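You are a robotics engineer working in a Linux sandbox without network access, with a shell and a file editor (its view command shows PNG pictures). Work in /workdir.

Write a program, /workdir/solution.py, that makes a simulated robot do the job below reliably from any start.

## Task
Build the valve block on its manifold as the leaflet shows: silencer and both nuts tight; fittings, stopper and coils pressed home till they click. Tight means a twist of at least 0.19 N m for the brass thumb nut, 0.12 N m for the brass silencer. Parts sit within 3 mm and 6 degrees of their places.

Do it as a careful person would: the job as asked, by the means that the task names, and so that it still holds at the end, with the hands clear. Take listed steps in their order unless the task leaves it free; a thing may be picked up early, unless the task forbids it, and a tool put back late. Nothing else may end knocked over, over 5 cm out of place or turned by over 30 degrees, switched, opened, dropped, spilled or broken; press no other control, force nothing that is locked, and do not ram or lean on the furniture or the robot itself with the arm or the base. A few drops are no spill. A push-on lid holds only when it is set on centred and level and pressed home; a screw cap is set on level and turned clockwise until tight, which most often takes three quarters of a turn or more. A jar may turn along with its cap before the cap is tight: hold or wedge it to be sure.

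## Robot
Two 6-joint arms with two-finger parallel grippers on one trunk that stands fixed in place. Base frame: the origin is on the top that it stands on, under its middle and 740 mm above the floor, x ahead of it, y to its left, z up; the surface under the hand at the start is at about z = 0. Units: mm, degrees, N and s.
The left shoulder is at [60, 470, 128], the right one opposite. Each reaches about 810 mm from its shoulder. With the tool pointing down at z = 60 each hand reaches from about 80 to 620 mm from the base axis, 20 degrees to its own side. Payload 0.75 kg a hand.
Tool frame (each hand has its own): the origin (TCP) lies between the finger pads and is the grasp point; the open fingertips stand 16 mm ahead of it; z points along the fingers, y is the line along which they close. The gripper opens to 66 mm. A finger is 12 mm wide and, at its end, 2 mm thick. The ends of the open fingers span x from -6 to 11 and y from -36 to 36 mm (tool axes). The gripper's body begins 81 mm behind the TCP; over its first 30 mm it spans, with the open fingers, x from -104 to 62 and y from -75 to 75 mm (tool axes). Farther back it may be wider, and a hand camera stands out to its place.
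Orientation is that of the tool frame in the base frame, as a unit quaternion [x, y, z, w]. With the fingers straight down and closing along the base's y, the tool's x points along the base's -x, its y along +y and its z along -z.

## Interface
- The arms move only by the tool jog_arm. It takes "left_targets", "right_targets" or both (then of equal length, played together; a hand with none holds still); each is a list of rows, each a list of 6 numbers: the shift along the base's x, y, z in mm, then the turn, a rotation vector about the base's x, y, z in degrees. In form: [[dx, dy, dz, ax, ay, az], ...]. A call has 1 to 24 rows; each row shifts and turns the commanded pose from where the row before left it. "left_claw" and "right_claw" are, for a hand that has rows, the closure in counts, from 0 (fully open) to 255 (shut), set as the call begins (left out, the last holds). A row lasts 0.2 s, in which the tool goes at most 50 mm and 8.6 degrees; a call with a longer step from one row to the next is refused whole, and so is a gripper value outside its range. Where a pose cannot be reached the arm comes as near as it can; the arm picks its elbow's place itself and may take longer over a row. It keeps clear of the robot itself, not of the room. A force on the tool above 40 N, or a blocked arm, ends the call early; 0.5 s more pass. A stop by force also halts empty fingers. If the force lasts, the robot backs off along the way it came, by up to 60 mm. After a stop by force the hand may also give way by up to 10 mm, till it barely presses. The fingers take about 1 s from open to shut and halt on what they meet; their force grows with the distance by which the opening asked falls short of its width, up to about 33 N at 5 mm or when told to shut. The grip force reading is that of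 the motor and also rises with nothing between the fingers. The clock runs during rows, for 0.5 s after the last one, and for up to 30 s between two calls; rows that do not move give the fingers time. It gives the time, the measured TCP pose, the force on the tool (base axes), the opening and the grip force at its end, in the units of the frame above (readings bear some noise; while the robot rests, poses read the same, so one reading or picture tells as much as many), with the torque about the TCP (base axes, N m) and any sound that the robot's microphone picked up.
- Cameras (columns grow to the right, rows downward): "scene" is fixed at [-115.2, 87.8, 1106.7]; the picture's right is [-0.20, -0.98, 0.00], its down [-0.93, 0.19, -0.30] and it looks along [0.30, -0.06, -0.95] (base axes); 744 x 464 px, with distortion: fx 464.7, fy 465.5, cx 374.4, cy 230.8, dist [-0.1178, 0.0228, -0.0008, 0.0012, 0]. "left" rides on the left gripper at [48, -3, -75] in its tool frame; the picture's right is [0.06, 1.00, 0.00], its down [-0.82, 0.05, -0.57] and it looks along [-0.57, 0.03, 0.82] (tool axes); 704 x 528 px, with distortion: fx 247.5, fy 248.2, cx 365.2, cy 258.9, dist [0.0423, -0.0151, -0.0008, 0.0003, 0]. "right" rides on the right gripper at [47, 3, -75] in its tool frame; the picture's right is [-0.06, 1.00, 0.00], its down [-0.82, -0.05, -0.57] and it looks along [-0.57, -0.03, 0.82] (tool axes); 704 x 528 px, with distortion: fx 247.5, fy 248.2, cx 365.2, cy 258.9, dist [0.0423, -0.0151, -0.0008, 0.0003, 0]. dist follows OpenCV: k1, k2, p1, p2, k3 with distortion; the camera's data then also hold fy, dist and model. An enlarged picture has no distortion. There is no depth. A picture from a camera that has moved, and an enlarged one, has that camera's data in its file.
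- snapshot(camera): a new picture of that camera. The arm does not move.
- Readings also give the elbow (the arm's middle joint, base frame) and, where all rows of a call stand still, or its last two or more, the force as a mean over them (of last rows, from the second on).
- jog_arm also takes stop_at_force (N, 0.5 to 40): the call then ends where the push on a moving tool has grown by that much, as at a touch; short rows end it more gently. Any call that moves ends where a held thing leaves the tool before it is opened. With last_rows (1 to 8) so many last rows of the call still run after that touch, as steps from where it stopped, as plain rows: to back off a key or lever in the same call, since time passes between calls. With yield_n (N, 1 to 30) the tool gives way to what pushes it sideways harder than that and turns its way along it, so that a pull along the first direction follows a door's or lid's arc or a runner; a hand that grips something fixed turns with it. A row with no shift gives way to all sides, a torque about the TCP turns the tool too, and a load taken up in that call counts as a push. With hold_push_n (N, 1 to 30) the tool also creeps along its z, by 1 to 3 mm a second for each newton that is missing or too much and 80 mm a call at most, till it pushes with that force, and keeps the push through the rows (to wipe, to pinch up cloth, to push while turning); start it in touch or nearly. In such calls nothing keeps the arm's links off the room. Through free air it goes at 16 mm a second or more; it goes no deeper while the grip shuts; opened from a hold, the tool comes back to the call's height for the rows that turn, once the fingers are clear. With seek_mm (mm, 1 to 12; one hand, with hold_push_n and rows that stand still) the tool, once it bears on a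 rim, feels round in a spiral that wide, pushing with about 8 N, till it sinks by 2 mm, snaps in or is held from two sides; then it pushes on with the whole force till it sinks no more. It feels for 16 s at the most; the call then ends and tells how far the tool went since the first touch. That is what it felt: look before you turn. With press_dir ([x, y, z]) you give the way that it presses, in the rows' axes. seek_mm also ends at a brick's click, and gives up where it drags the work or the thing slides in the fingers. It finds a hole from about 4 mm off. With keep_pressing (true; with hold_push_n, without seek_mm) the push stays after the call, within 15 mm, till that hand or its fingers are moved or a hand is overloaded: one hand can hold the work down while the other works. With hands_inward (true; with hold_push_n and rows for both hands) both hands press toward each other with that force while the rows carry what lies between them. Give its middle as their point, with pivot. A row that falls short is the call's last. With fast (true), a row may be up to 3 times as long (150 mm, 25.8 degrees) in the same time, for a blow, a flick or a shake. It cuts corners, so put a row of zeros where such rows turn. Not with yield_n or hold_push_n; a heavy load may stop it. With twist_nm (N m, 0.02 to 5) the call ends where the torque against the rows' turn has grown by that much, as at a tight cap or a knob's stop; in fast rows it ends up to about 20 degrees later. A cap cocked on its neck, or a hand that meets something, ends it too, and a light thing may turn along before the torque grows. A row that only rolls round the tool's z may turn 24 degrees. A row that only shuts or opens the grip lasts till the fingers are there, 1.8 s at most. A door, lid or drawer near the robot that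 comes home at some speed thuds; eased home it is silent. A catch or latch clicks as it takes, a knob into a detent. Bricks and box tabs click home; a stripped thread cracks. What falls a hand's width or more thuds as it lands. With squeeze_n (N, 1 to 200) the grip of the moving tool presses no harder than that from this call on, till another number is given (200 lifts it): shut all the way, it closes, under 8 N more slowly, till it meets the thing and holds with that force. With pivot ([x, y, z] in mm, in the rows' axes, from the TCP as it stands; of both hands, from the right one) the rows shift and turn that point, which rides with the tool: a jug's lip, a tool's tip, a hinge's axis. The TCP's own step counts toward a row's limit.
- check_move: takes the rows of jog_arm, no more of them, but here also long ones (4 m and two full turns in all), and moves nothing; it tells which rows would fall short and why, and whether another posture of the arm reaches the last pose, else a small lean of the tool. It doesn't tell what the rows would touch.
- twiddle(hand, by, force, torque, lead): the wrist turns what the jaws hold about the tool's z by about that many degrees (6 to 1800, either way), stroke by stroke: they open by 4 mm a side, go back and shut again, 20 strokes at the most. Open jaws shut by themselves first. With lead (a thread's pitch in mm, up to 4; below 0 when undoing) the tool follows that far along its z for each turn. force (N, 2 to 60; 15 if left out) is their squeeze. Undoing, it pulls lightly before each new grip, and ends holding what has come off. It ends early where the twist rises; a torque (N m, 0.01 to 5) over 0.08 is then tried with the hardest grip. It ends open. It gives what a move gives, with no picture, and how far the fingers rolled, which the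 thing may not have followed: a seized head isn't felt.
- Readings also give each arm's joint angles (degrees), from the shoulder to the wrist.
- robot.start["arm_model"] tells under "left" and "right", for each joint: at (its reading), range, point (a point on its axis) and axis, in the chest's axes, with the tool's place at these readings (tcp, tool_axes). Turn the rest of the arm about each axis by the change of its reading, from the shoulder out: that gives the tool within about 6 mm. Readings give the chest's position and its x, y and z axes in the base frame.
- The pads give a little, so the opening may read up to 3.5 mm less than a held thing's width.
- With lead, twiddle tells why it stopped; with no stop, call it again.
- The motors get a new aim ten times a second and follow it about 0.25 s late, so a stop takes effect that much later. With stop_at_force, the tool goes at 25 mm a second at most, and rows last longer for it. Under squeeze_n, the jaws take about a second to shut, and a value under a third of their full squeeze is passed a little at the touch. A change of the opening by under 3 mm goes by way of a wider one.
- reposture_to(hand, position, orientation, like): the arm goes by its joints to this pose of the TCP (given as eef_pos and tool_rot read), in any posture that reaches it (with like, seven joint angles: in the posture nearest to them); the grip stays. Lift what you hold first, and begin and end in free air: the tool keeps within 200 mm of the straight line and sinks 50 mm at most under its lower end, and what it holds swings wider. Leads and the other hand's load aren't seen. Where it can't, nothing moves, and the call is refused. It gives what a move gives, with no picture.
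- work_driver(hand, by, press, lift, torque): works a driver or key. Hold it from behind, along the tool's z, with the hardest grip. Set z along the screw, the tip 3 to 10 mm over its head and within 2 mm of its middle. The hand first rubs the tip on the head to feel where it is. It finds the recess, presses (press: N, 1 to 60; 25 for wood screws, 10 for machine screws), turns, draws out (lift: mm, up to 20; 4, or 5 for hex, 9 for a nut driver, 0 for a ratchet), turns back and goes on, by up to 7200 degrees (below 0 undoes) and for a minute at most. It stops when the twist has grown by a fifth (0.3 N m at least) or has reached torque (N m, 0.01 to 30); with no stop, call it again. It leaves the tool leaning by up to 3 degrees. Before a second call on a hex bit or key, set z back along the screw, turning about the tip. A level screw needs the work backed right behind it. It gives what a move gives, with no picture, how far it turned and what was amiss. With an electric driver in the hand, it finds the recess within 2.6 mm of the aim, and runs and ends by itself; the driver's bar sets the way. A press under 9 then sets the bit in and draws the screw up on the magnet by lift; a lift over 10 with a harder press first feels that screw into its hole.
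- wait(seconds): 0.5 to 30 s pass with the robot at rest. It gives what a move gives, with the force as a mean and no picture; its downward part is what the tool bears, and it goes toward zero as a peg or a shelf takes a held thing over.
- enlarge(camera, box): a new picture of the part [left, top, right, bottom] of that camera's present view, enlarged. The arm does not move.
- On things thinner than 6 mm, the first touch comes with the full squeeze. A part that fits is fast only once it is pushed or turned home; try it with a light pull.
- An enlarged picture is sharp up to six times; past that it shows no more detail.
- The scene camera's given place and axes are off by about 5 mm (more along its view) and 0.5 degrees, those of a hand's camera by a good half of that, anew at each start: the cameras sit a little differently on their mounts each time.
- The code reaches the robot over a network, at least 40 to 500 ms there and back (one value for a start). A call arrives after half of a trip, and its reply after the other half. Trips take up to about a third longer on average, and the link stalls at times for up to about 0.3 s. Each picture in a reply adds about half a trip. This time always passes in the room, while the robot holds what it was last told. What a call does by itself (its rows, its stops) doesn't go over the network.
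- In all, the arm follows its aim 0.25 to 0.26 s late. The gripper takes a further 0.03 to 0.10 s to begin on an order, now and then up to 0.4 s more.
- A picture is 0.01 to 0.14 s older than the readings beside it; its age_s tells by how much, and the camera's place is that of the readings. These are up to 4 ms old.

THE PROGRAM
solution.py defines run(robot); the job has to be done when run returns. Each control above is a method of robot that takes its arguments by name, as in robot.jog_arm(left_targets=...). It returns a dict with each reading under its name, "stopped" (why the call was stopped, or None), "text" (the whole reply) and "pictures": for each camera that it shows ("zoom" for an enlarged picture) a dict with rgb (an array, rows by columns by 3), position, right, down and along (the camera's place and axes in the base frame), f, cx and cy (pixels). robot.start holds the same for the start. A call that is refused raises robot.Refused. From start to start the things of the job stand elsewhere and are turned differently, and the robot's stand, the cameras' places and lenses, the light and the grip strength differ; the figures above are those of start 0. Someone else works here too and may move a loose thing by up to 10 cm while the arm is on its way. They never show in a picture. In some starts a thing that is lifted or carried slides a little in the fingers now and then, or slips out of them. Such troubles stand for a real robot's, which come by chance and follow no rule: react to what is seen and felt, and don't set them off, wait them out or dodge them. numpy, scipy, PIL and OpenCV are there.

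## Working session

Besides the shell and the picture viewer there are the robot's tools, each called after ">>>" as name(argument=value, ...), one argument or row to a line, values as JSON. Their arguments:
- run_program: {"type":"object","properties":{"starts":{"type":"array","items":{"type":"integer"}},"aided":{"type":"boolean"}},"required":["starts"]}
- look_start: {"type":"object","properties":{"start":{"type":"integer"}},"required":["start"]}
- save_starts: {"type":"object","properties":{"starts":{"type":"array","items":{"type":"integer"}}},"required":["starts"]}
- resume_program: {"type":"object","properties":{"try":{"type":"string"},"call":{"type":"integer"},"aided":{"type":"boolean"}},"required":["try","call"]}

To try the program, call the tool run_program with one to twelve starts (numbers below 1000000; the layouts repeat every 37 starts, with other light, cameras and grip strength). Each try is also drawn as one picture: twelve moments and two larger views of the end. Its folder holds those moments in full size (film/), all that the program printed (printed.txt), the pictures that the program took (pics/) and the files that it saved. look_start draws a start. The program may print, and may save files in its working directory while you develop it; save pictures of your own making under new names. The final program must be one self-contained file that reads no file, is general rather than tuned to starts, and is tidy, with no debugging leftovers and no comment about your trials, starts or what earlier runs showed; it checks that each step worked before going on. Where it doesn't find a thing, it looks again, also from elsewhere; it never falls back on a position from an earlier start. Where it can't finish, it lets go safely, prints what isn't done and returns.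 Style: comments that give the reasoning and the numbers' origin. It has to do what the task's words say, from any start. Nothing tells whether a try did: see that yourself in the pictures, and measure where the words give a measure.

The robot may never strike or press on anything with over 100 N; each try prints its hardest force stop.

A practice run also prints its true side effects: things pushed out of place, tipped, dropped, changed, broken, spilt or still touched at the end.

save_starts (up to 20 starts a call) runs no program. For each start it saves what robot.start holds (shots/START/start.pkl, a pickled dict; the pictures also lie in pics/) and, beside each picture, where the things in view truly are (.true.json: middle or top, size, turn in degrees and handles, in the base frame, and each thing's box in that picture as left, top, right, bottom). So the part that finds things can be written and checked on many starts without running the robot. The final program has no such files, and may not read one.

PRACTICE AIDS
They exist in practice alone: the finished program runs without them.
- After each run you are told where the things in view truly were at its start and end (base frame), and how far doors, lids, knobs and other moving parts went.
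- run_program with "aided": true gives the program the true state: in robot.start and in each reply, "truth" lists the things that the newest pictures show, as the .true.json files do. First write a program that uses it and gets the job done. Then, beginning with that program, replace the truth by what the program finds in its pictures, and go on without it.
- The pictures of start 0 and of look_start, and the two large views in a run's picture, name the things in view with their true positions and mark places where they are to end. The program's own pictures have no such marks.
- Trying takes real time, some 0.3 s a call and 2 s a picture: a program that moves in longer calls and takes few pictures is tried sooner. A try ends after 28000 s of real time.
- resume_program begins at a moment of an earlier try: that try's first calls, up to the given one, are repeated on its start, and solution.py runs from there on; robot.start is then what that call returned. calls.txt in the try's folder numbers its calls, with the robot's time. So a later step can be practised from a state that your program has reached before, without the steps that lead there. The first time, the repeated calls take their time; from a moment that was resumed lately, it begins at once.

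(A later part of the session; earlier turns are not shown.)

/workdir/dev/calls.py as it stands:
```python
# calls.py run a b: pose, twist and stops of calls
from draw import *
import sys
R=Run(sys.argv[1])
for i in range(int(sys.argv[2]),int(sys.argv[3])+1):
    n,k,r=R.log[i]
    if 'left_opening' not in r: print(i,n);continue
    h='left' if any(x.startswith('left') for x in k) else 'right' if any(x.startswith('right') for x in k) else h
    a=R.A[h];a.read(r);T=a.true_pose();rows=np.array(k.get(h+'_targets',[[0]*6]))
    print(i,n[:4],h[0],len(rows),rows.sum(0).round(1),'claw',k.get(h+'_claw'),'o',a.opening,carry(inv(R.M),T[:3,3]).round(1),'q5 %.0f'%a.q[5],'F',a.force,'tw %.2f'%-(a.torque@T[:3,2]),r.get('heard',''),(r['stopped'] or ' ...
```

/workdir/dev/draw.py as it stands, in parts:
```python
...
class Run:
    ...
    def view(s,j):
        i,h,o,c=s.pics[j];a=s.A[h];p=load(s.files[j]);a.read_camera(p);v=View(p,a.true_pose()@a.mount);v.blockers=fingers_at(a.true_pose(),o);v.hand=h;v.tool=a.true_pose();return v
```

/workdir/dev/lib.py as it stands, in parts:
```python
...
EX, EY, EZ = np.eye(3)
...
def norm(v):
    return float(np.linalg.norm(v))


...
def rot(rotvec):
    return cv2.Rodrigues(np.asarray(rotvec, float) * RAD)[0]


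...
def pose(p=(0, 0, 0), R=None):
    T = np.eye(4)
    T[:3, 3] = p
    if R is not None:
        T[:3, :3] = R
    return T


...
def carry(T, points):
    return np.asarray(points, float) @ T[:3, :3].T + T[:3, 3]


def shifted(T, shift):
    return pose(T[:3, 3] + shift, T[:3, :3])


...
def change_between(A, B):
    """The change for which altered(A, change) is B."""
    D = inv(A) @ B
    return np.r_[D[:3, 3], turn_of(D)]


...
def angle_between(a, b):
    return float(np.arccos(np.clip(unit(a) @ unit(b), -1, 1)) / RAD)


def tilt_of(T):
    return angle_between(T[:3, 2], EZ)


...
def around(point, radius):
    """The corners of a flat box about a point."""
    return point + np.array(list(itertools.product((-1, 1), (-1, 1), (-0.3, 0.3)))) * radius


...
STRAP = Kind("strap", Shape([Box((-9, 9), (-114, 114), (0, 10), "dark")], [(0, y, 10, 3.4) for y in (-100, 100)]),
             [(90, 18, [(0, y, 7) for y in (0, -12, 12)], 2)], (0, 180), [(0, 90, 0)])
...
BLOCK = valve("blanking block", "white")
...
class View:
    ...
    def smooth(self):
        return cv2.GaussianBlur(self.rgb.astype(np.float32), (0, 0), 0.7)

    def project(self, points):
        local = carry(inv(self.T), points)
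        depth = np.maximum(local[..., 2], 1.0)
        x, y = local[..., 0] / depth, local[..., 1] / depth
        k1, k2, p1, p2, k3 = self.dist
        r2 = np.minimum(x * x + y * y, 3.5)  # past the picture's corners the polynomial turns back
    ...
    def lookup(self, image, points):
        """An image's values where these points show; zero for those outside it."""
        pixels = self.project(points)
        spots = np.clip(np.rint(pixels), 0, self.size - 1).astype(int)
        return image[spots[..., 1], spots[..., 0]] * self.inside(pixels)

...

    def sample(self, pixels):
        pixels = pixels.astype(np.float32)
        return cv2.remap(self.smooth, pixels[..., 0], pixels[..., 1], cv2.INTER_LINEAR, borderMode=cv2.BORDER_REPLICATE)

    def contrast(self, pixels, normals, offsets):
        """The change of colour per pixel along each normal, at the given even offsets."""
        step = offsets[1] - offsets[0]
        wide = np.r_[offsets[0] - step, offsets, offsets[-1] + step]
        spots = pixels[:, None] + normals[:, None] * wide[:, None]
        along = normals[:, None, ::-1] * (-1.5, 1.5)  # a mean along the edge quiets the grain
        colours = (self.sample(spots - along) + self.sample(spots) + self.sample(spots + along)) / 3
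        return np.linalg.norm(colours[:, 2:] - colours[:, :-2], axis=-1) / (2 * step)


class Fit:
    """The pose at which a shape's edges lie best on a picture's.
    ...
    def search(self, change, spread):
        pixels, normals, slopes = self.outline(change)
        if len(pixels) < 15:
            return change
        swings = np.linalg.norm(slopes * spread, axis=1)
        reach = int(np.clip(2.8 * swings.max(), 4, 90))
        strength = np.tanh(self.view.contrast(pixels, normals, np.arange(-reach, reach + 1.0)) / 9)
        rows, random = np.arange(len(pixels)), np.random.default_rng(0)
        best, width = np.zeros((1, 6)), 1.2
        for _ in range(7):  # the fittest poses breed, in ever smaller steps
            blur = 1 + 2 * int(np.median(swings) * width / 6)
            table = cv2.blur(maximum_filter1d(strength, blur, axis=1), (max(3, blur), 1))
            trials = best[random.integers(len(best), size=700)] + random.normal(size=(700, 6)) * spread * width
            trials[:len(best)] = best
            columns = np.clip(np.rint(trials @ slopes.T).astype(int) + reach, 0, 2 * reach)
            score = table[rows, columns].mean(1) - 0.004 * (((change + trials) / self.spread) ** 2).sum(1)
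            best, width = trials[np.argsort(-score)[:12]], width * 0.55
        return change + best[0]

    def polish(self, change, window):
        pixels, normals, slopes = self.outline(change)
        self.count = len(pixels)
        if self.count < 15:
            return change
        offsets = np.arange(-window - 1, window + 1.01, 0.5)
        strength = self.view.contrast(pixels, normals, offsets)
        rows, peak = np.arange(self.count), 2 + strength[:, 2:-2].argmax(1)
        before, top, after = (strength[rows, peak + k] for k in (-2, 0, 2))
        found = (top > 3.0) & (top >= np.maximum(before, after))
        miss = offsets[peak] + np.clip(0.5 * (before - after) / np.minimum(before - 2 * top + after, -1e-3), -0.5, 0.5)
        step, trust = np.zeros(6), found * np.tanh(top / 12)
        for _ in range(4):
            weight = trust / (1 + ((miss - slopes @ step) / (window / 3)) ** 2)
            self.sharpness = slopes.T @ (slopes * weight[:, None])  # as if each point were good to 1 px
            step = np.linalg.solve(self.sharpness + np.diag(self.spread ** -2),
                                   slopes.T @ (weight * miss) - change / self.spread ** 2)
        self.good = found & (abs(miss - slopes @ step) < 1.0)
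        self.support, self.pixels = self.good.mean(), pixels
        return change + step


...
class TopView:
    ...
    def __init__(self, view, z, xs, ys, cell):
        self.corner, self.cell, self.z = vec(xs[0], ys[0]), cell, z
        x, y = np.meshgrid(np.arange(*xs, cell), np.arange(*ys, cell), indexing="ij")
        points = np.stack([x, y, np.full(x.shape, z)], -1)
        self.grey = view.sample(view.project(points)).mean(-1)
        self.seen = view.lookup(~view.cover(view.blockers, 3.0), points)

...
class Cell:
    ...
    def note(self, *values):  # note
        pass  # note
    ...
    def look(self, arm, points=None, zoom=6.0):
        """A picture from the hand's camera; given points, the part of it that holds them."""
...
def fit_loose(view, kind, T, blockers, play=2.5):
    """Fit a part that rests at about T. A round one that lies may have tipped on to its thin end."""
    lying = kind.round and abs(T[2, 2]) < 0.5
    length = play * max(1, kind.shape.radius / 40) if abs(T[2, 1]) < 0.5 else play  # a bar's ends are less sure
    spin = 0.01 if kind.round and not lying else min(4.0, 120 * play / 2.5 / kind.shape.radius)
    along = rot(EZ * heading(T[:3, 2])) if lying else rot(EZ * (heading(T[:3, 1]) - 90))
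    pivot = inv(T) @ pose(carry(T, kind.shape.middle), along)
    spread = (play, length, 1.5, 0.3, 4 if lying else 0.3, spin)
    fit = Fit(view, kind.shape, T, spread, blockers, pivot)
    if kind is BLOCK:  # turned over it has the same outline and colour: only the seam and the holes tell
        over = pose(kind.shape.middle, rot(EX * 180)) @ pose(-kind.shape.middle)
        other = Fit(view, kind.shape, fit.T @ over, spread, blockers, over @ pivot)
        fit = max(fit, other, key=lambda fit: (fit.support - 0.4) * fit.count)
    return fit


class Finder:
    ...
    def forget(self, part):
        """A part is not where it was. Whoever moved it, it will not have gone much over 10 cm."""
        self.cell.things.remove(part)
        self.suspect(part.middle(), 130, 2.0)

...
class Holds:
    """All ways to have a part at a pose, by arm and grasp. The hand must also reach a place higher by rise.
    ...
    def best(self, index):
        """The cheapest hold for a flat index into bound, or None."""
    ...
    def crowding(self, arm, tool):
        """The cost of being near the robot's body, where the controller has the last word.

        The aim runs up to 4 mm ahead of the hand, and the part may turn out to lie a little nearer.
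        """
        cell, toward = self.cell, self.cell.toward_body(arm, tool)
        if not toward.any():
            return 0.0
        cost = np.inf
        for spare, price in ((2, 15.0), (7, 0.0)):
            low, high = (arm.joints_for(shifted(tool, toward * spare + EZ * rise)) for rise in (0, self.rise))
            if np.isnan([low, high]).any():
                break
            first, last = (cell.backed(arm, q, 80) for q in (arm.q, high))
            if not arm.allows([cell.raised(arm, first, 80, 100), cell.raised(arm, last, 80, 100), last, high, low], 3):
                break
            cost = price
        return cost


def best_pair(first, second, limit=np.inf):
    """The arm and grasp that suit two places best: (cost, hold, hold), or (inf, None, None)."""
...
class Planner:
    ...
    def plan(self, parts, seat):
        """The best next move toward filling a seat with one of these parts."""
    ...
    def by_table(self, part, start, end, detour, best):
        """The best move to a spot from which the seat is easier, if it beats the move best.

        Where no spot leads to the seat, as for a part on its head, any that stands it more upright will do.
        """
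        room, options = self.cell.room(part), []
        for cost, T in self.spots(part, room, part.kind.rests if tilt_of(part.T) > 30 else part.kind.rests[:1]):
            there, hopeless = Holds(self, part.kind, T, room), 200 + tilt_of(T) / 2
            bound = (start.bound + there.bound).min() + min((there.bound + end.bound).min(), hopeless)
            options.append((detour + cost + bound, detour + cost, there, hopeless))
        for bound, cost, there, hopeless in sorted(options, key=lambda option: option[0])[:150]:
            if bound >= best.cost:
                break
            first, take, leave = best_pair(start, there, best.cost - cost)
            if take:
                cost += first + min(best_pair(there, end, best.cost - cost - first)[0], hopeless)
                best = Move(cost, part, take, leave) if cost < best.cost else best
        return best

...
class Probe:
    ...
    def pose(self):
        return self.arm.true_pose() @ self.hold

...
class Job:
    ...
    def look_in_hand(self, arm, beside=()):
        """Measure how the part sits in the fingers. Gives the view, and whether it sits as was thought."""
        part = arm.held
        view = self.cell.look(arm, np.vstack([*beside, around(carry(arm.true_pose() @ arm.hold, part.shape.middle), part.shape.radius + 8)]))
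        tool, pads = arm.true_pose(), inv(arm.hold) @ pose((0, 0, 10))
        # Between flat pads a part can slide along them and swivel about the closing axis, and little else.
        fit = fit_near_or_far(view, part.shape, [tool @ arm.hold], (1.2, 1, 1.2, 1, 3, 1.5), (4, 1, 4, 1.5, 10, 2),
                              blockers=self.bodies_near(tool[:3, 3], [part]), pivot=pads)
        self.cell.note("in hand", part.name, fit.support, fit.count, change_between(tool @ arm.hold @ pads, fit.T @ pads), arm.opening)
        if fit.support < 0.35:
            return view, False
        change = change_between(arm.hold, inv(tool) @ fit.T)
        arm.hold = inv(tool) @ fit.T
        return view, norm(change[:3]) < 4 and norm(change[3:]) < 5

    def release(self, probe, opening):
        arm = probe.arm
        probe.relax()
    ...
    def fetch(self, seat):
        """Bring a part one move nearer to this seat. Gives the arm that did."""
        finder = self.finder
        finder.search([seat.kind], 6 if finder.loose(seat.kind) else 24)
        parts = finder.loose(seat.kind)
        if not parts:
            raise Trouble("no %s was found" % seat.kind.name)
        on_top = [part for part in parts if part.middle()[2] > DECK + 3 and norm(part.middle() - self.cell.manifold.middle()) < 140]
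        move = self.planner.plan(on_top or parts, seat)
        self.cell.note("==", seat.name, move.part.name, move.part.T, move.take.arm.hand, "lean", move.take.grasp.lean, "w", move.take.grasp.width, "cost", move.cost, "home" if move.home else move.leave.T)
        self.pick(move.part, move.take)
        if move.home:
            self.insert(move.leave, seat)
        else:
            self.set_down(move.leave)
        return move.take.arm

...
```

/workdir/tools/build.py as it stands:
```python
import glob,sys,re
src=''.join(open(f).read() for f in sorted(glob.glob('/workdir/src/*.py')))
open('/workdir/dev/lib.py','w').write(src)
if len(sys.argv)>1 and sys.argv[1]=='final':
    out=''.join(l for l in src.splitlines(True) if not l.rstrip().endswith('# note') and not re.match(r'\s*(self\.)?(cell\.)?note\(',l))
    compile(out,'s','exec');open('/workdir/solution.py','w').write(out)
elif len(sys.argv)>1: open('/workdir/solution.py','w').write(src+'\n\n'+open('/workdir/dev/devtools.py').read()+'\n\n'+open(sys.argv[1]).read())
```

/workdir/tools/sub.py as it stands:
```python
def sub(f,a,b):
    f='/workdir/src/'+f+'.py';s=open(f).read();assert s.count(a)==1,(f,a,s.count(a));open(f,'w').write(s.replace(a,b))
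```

```bash
cd /workdir/dev && f(){ awk -v a=$2 -v b=$3 '{c=substr($1,2)+0} c>=a&&c<=b' ../runs/$1/notes.txt | grep -v " try \|blob" | sed 's/ t[0-9]* cpu[0-9]*//; s/  */ /g' | cut -c1-170; echo; }; declare -f f > nf.sh; echo 'f "$@"' >> nf.sh; chmod +x nf.sh; sed -i '1i #!/bin/bash' nf.sh; ./nf.sh 025_start1 585 612; ./nf.sh 025_start14 305 335;./nf.sh 025_start14 560 625; ./nf.sh 025_start2 652 675; ./nf.sh 025_start8 490 505; python3 calls.py 025_start14 566 576 | cut -c1-200
```

```text
c587 in hand yellow valve 0.66 361 [ 0.08 0.98 0.41 0.49 1.89 -0.13] 55.30
c587 sight 0.81 115 [ 0.25 -0.76 -0.05 0.34 0.02 -0.04]
c591 centred [ 0.19 0.7 8.26 0.55 -0.1 -0.08]
c594 felt True [ 0.23 3.63 2.62 1.33 -0.17 0.13] tool [ 3.5 0.28 -0.94] 1 [0.3 1.3 6.6] [0.2 3.6 2.6]
c595 sunk [ 0.28 3.44 1.27 0.03 -0.28 0.1 ]
c596 in hand yellow valve 0.73 320 [-0.85 -0.16 -0.55 0.22 -8.92 0.24] 55.30
c596 before release [-0.51 -0.7 2.35 -9.11 -0.21 -0.24]
c598 TROUBLE the left arm is too short
c601 in hand yellow valve 0.67 378 [ 0.95 0.16 3.22 -0.24 6.31 0.04] 55.30
c606 set down yellow valve [-2.72 2.53 0.62 1.02 0.23 -0.17]
c610 == yellow valve yellow valve @(407.3 32.7 0.0 h90 t0) right lean 10.00 w 22 cost 13.41 home

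c305 gripped fitting [-2.45 -0.43 -0.4 ] 13.30 33.50
c308 in hand fitting 0.80 127 [ 0.22 -0.15 -0.47 0.18 -0.14 -0.05] 13.30
c308 sight 0.83 210 [ 0.08 0.21 0.74 -0.15 0.37 -0.01]
c312 centred [ 0.45 -1.02 13.02 -0.37 0. 0.25]
c315 felt True [-0.19 -3.06 -0.33 -0.91 -0.09 0.36] tool [ 3. -0.61 -0.21] 1 [ 0.2 -1.9 9. ] [-0.2 -3.1 -0.3]
c315 sunk [-0.19 -3.06 -0.33 -0.91 -0.09 0.36]
c316 in hand fitting 0.80 136 [-0.03 -0.01 -0.57 0.33 -8.43 -0.01] 13.10
c316 before release [ 0.19 0.79 0.12 7.23 -2.54 0.27]
c318 TROUBLE the right arm is too short
c321 in hand fitting 0.85 151 [ 0.03 -0.02 0.04 0.12 0.13 0.01] 13.10
c326 set down fitting [ 1.67 0.29 -0.17 -0.47 0.03 0.24]
c330 == fitting 2 fitting @(262.2 -119.7 0.0 h60 t0) right lean 5.00 w 15 cost 7.70 home
c333 pinpoint fitting 0.88 0.95 @(261.9 -118.4 -0.7 h60 t0) [ 1. 0.88 -0.7 0.03 -0. 0. ]

c567 == green valve green valve @(192.7 413.8 1.2 h56 t0) left lean 10.00 w 56 cost 31.19 home
c572 pinpoint green valve 0.88 0.87 @(192.8 416.5 0.5 h56 t0) [ 2.28 1.41 -0.68 0.06 -0. -0.18]
c574 TROUBLE the left arm was stopped: the pose is out of its reach
c589 == green valve green valve @(192.8 416.5 0.5 h56 t0) left lean 10.00 w 56 cost 43.74 home
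c595 TROUBLE the left arm was stopped on its way: the pose is out of its reach
c619 == green valve green valve @(192.8 416.5 0.5 h56 t0) left lean 30.00 w 56 cost 50.41 @(110.0 210.0 0.0 h120 t0)
c624 pinpoint green valve 0.69 0.89 @(192.2 416.1 0.5 h56 t0) [-0.76 0.22 0.03 0.17 -0.23 0.06]

c656 sight 0.96 98 [-0.68 0.09 -0.57 0.01 0.04 -0.03]
c656 height strap 0.96 152 0.00 [-0.05 -0.01 1.71 1.31 0.29 0.32]
c656 == left nut thumb nut @(393.4 -11.2 -0.6 h-0 t0) left lean 5.00 w 26 cost 7.93 home
c659 pinpoint thumb nut 0.83 0.97 @(393.6 -10.9 -1.3 h0 t0) [ 0.19 0.26 -0.74 0.16 0.02 -0. ]
c661 TROUBLE the fingers stopped 5 mm from their place at the thumb nut
c664 == left nut thumb nut @(393.6 -10.9 -1.3 h0 t0) left lean 5.00 w 26 cost 9.41 home
c667 pinpoint thumb nut 0.87 0.97 @(394.0 -10.6 -1.1 h0 t0) [ 0.39 0.3 0.23 0.06 0.06 -0. ]
c670 gripped thumb nut [ 1.16 -0.05 -2.76] 24.30 32.60
c673 in hand thumb nut 0.98 131 [-0.24 -0.53 -0.06 -0.02 0.24 0.02] 24.30
c673 sight 0.79 145 [ 0.28 -0.04 -0.59 -0.14 0.11 -0.05]
c674 centred [-0.04 -0.15 21.8 -0.37 0.04 0.18]

c490 in hand green valve 0.89 333 [-0.06 -0.02 0.07 -0. -0.08 0.16] 21.00
c490 before release [-0.28 0.59 0.24 0.86 0.5 0.33]
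c490 pressed [-0.28 0.59 0.24 0.86 0.5 0.33] 
c495 sight 0.84 57 [0.2 0.13 0.54 0.13 0.39 0.19]
c495 height green valve 0.83 412 0.00 [-0.59 0.49 -0.02 -0.35 0.45 -0.04]
c495 == yellow valve yellow valve @(423.2 68.9 -4.6 h-164 t0) left lean 0.00 w 22 cost 3.74 home
c499 pinpoint yellow valve 0.83 0.89 @(418.5 61.4 0.5 h-163 t0) [6.55 5.85 5.13 0.08 0. 1.3 ]
c499 TROUBLE the yellow valve does not lie as it seemed to
c502 == yellow valve yellow valve @(418.5 61.4 0.5 h-163 t0) left lean 0.00 w 22 cost 3.72 home
c505 pinpoint yellow valve 0.85 0.88 @(418.5 61.7 0.8 h-163 t0) [-0.19 -0.2 0.26 -0.05 -0.14 -0.07]

566 check_move
567 check_move
568 check_move
569 check_move
570 jog_ l 16 [-76.7 272.9 -37.1  10.2   3.9  56.9] claw 0 o 65.9 [-73.1 336.6  52.9] q5 12 F [ 2.8 -1.1  1.3] tw -0.01  
571 snapshot
572 enlarge
573 jog_ l 5 [ -1.3   2.4 -37.    0.1   0.4  -0.4] claw 0 o 65.9 [-74.5 337.4  39.4] q5 12 F [ 1.  -1.8  3.3] tw 0.04  
574 wait l 1 [0 0 0 0 0 0] claw None o 65.9 [-74.7 337.5  39.2] q5 12 F [ 0.1 -0.7  4.1] tw -0.01  
575 jog_ l 1 [0. 0. 0. 0. 0. 0.] claw 0 o 65.9 [-74.8 337.6  39.1] q5 12 F [ 1.1 -1.6  2.6] tw -0.01  
576 jog_ l 6 [ 1.3 -0.5 46.9 -0.  -0.3  0.3] claw 0 o 65.9 [-77.  339.2  83.1] q5 12 F [-3.3 -0.6  0.2] tw 0.09  
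```

```bash
cd /workdir/dev && ./nf.sh 025_start2 548 590 | cut -c1-130; python3 calls.py 025_start2 555 560 | cut -c1-220; grep -h "slipped" ../runs/0*/notes.txt | cut -c1-100; grep -l "slipped" ../runs/0*/notes.txt
```

```text
c550 sight 0.76 142 [-0.26 -0.28 -0.9 -0.07 0.18 -0.05]
c550 height blue valve 0.73 509 0.00 [-0.53 0.35 -0.17 0.34 0.26 0.08]
c550 == green valve green valve @(430.9 85.9 -0.2 h-58 t0) left lean 0.00 w 22 cost 2.55 home
c553 pinpoint green valve 0.85 0.87 @(429.1 84.9 -1.2 h-57 t0) [-0.1 -2.02 -0.99 -0.04 0.07 0.35]
c556 gripped green valve [ 0.62 0.15 -0.35] 21.00 32.90
c559 TROUBLE the green valve slipped out of the fingers
c565 == green valve green valve @(404.7 100.9 -2.1 h-62 t1) left lean 0.00 w 22 cost 2.50 home
c568 pinpoint green valve 0.77 0.86 @(403.1 100.6 -1.2 h-62 t0) [-0.42 -1.47 0.95 -0.32 0.05 0.02]
c571 gripped green valve [ 0.13 -0.12 -0. ] 21.00 33.00
c574 in hand green valve 0.87 327 [ 0.14 -0.45 0.22 0.27 1.24 0.05] 21.00
c574 sight 0.88 94 [ 0.13 -0.13 0.07 -0.15 0.26 -0.05]
c578 centred [ 0.07 0.29 9.02 -0.15 0.44 -0.07]
c582 felt True [-0.69 0.58 -0.06 0.01 0.42 0.22] tool [ 0.69 0.58 -0.01] 2 [-0.1 1.3 8.3] [-0.9 0.7 4.6] [-0.7 0.6 -0.1]
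c582 sunk [-0.69 0.58 -0.06 0.01 0.42 0.22]
c583 in hand green valve 0.90 308 [-0.11 -0.01 -0.01 -0.02 -0.22 0.16] 21.00
c583 before release [-0.78 0.7 -0.08 0.11 0.24 0.05]
c583 pressed [-0.78 0.7 -0.08 0.11 0.24 0.05] 
c588 sight 0.78 55 [-0.07 0.02 -0.75 0.18 0.44 0.11]
c588 height green valve 0.89 405 0.00 [-0.57 0.69 0.13 -0.12 0.33 -0.23]
c588 == yellow valve yellow valve @(295.8 293.7 -0.4 h-174 t1) left lean 0.00 w 22 cost 6.36 home

555 jog_ l 5 [  0.2  -0.1 -10.6   0.1   0.    0. ] claw 108 o 37.6 [114.2 107.4   3.2] q5 8 F [-1.3  2.4 -0.6] tw -0.05  
556 jog_ l 1 [0. 0. 0. 0. 0. 0.] claw 255 o 21.0 [114.7 107.8   3.3] q5 8 F [-2.8  3.7  0.9] tw -0.07  
557 jog_ l 6 [-0.5  1.7 45.5  0.2 -0.1 -0. ] claw 255 o 21.0 [114.  108.4  42.1] q5 8 F [ 3.7 -2.6 -2.3] tw -0.01  
558 jog_ l 16 [-115.   -85.9   25.8    1.1    1.    57. ] claw 255 o 0.0 [ 89.3  83.4 128.2] q5 -10 F [ 5.5 -5.4  2.6] tw 0.08  stopped in row 7 (left hand): the held thing left the tool; 
559 wait l 1 [0 0 0 0 0 0] claw None o 0.0 [ 89.5  83.7 128. ] q5 -10 F [ 3.4 -3.1  2.8] tw 0.06  
560 jog_ l 1 [0. 0. 0. 0. 0. 0.] claw 224 o 8.0 [ 89.9  83.4 127. ] q5 -10 F [ 4.6 -6.1  3.1] tw 0.05  
c509 t940 cpu47 TROUBLE the blanking block slipped out of the fingers
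c1200 t2107 cpu81 TROUBLE the strap slipped out of the fingers
c609 t884 cpu47 TROUBLE again the strap slipped out of the fingers
c725 t872 cpu52 TROUBLE again the strap slipped out of the fingers
c536 t994 cpu44 TROUBLE the yellow valve slipped out of the fingers
c559 t851 cpu43 TROUBLE the green valve slipped out of the fingers
../runs/017_start5/notes.txt
../runs/020_start1/notes.txt
../runs/020_start3/notes.txt
../runs/020_start5/notes.txt
../runs/025_start2/notes.txt
```

```bash
cd /workdir/tools && python3 - <<'E'
from sub import sub
sub('d_vision','''        return cv2.GaussianBlur(self.rgb.astype(np.float32), (0, 0), 0.7)
''','''        return cv2.GaussianBlur(self.rgb.astype(np.float32), (0, 0), 0.7)

    @functools.cached_property
    def light(self):
        """The picture with its gamma undone. Only in this is a blurred edge steepest where it truly lies."""
        return cv2.GaussianBlur(self.rgb.astype(np.float32) ** 2.2, (0, 0), 0.7)
''')
sub('d_vision','''    def sample(self, pixels):
        pixels = pixels.astype(np.float32)
        return cv2.remap(self.smooth, pixels[..., 0], pixels[..., 1], cv2.INTER_LINEAR, borderMode=cv2.BORDER_REPLICATE)

    def contrast(self, pixels, normals, offsets):
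        """The change of colour per pixel along each normal, at the given even offsets."""
        step = offsets[1] - offsets[0]
        wide = np.r_[offsets[0] - step, offsets, offsets[-1] + step]
        spots = pixels[:, None] + normals[:, None] * wide[:, None]
        along = normals[:, None, ::-1] * (-1.5, 1.5)  # a mean along the edge quiets the grain
        colours = (self.sample(spots - along) + self.sample(spots) + self.sample(spots + along)) / 3
        return np.linalg.norm(colours[:, 2:] - colours[:, :-2], axis=-1) / (2 * step)
''','''
def sample(image, pixels):
    pixels = pixels.astype(np.float32)
    return cv2.remap(image, pixels[..., 0], pixels[..., 1], cv2.INTER_LINEAR, borderMode=cv2.BORDER_REPLICATE)


def contrast(image, pixels, normals, offsets):
    """The change of colour per pixel along each normal, at the given even offsets."""
    step = offsets[1] - offsets[0]
    wide = np.r_[offsets[0] - step, offsets, offsets[-1] + step]
    spots = pixels[:, None] + normals[:, None] * wide[:, None]
    along = normals[:, None, ::-1] * (-1.5, 1.5)  # a mean along the edge quiets the grain
    colours = (sample(image, spots - along) + sample(image, spots) + sample(image, spots + along)) / 3
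    return np.linalg.norm(colours[:, 2:] - colours[:, :-2], axis=-1) / (2 * step)
''')
sub('d_vision','np.tanh(self.view.contrast(pixels, normals, np','np.tanh(contrast(self.view.smooth, pixels, normals, np')
sub('d_vision','''        strength = self.view.contrast(pixels, normals, offsets)
''','''        strength, seeming = (contrast(image, pixels, normals, offsets) for image in (self.view.light, self.view.smooth))
        strength *= seeming.max(1, keepdims=True) / (strength.max(1, keepdims=True) + 1e-6)
''')
sub('d_vision','view.sample(view.project(points))','sample(view.smooth, view.project(points))')
sub('f_find','''    if kind is BLOCK:  # turned over it has the same outline and colour: only the seam and the holes tell
        over = pose(kind.shape.middle, rot(EX * 180)) @ pose(-kind.shape.middle)
        other = Fit(view, kind.shape, fit.T @ over, spread, blockers, over @ pivot)
        fit = max(fit, other, key=lambda fit: (fit.support - 0.4) * fit.count)
    return fit
''','''    if kind is not BLOCK:
        return fit
    # Turned over, the block has the same outline and colour. The holes in its base tell, or from the side its seam.
    over = pose(kind.shape.middle, rot(EX * 180)) @ pose(-kind.shape.middle)
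    fits = [fit, Fit(view, kind.shape, fit.T @ over, spread, blockers, over @ pivot)]
    slants = [angle_between(view.T[:3, 3] - fit.T[:3, 3], -fit.T[:3, 2]) for fit in fits]
    if min(slants) > 65:
        return max(fits, key=lambda fit: (fit.support - 0.4) * fit.count)
    showing = np.argmin(slants)
    face, *holes = view.lookup(view.smooth.mean(-1), carry(fits[showing].T, np.outer((0, -20, 20), EX)))
    return fits[showing if max(holes) < 0.8 * face else 1 - showing]
''')
sub('g_plan','''            there, hopeless = Holds(self, part.kind, T, room), 200 + tilt_of(T) / 2
            bound = (start.bound + there.bound).min() + min((there.bound + end.bound).min(), hopeless)
            options.append((detour + cost + bound, detour + cost, there, hopeless))
        for bound, cost, there, hopeless in sorted(options, key=lambda option: option[0])[:150]:
            if bound >= best.cost:
                break
            first, take, leave = best_pair(start, there, best.cost - cost)
''','''            options.append((detour + cost, Holds(self, part.kind, T, room), 200 + tilt_of(T) / 2))

        def bound(option):
            cost, there, hopeless = option
            return cost + (start.bound + there.bound).min() + min((there.bound + end.bound).min(), hopeless)

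        for count in range(min(150, len(options))):
            if count % 10 == 0:  # the bounds rise as holds turn out to be blocked
                options.sort(key=bound, reverse=True)
                if bound(options[-1]) >= best.cost:
                    break
            cost, there, hopeless = options.pop()
            first, take, leave = best_pair(start, there, best.cost - cost)
''')
sub('g_plan','''shifted(tool, toward * spare + EZ * rise)''','''shifted(tool, (toward - 0.6 * EZ) * spare + EZ * rise)''')
sub('i_job','''        move = self.planner.plan(on_top or parts, seat)
''','''        try:
            move = self.planner.plan(on_top or parts, seat)
        except Trouble:  # they may lie otherwise than was thought
            for part in on_top or parts:
                finder.forget(part)
            raise
''')
sub('i_job','''        if fit.support < 0.35:
            return view, False
''','''        if fit.support < 0.35:
            return view, False
        if part.kind is STRAP:  # one end shows, aslant: only its width in an enlarged picture tells how far off it is
            end = carry(fit.T, EZ * 10 - EY * 103 * np.sign(arm.hold[0, 1]))
            closer = Fit(self.cell.look(arm, around(end, 13)), part.shape, fit.T, (1.5, 0.3, 0.4, 0.2, 0.5, 0.3), pivot=pads)
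            self.cell.note("far end", closer.support, closer.count, change_between(fit.T @ pads, closer.T @ pads))
            fit = closer if closer.support > 0.7 else fit
''')
E
grep -n "sample(\|contrast(" ../src/*.py; cd ..; python3 tools/build.py; cd dev; grep -n "blanking block" ../runs/019*/notes.txt ../runs/017_start5/notes.txt | grep "t180\|t17" | head -5
```

```text
../src/d_vision.py:96:def sample(image, pixels):
../src/d_vision.py:101:def contrast(image, pixels, normals, offsets):
../src/d_vision.py:107:    colours = (sample(image, spots - along) + sample(image, spots) + sample(image, spots + along)) / 3
../src/d_vision.py:156:        strength = np.tanh(contrast(self.view.smooth, pixels, normals, np.arange(-reach, reach + 1.0)) / 9)
../src/d_vision.py:175:        strength, seeming = (contrast(image, pixels, normals, offsets) for image in (self.view.light, self.view.smooth))
../src/d_vision.py:212:        self.grey = sample(view.smooth, view.project(points)).mean(-1)
../runs/017_start5/notes.txt:292:c524 t968 cpu54   try blanking block -0.97 0.03 0.94 False @(323.8 301.0 28.2 h77 t180)
../runs/017_start5/notes.txt:387:c970 t1709 cpu69 TROUBLE the blanking block did not go in
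../runs/017_start5/notes.txt:388:c973 t1716 cpu71 in hand blanking block 0.96 0.96 [-0.03 -0.13 -0.34  0.28 -0.05  0.18] 21.50
../runs/017_start5/notes.txt:389:c978 t1725 cpu71 set down blanking block [ 0.08 -0.91 -1.02 -0.39  0.41  0.03]
../runs/017_start5/notes.txt:390:c982 t1731 cpu71 == blanking block blanking block @(230.1 -151.7 0.0 h60 t0) right lean 0.00 w 22 cost 8.66 home
```

```bash
cd /workdir && ls src dev tools bak && wc -l src/*.py
```

```text
bak:
src_017
src_020
src_023

dev:
__pycache__
base0.py
calls.py
devtools.py
draw.py
e1.py
e10.py
e11.py
e12.py
e13.py
e14.py
e15.py
e16.py
e17.py
e18.py
e19.py
e2.py
e20.py
e21.py
e22.py
e23.py
e24.py
e25.py
e26.py
e27.py
e28.py
e29.py
e3.py
e30.py
e31.py
e32.py
e4.py
e5.py
e6.py
e7.py
e8.py
e9.py
felt.py
full.py
geo0.py
lib.py
mast.py
nf.sh
pic.py
plans.py
replay.py
res.py
restore.py
strap.py
strap2.py
strap3.py
strap4.py
sum.sh
tw.py
v0.py
x1.py
x10.py
x11.py
x12.py
x13.py
x14.py
x2.py
x3.py
x4.py
x5.py
x6.py
x7.py
x8.py
x9.py

src:
a_geometry.py
b_arm.py
c_shapes.py
d_vision.py
e_cell.py
f_find.py
g_plan.py
h_feel.py
i_job.py

tools:
build.py
mont.py
res.sh
sub.py
topview.py
   118 src/a_geometry.py
   251 src/b_arm.py
   221 src/c_shapes.py
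   261 src/d_vision.py
   295 src/e_cell.py
   393 src/f_find.py
   253 src/g_plan.py
   198 src/h_feel.py
   423 src/i_job.py
  2413 total
```

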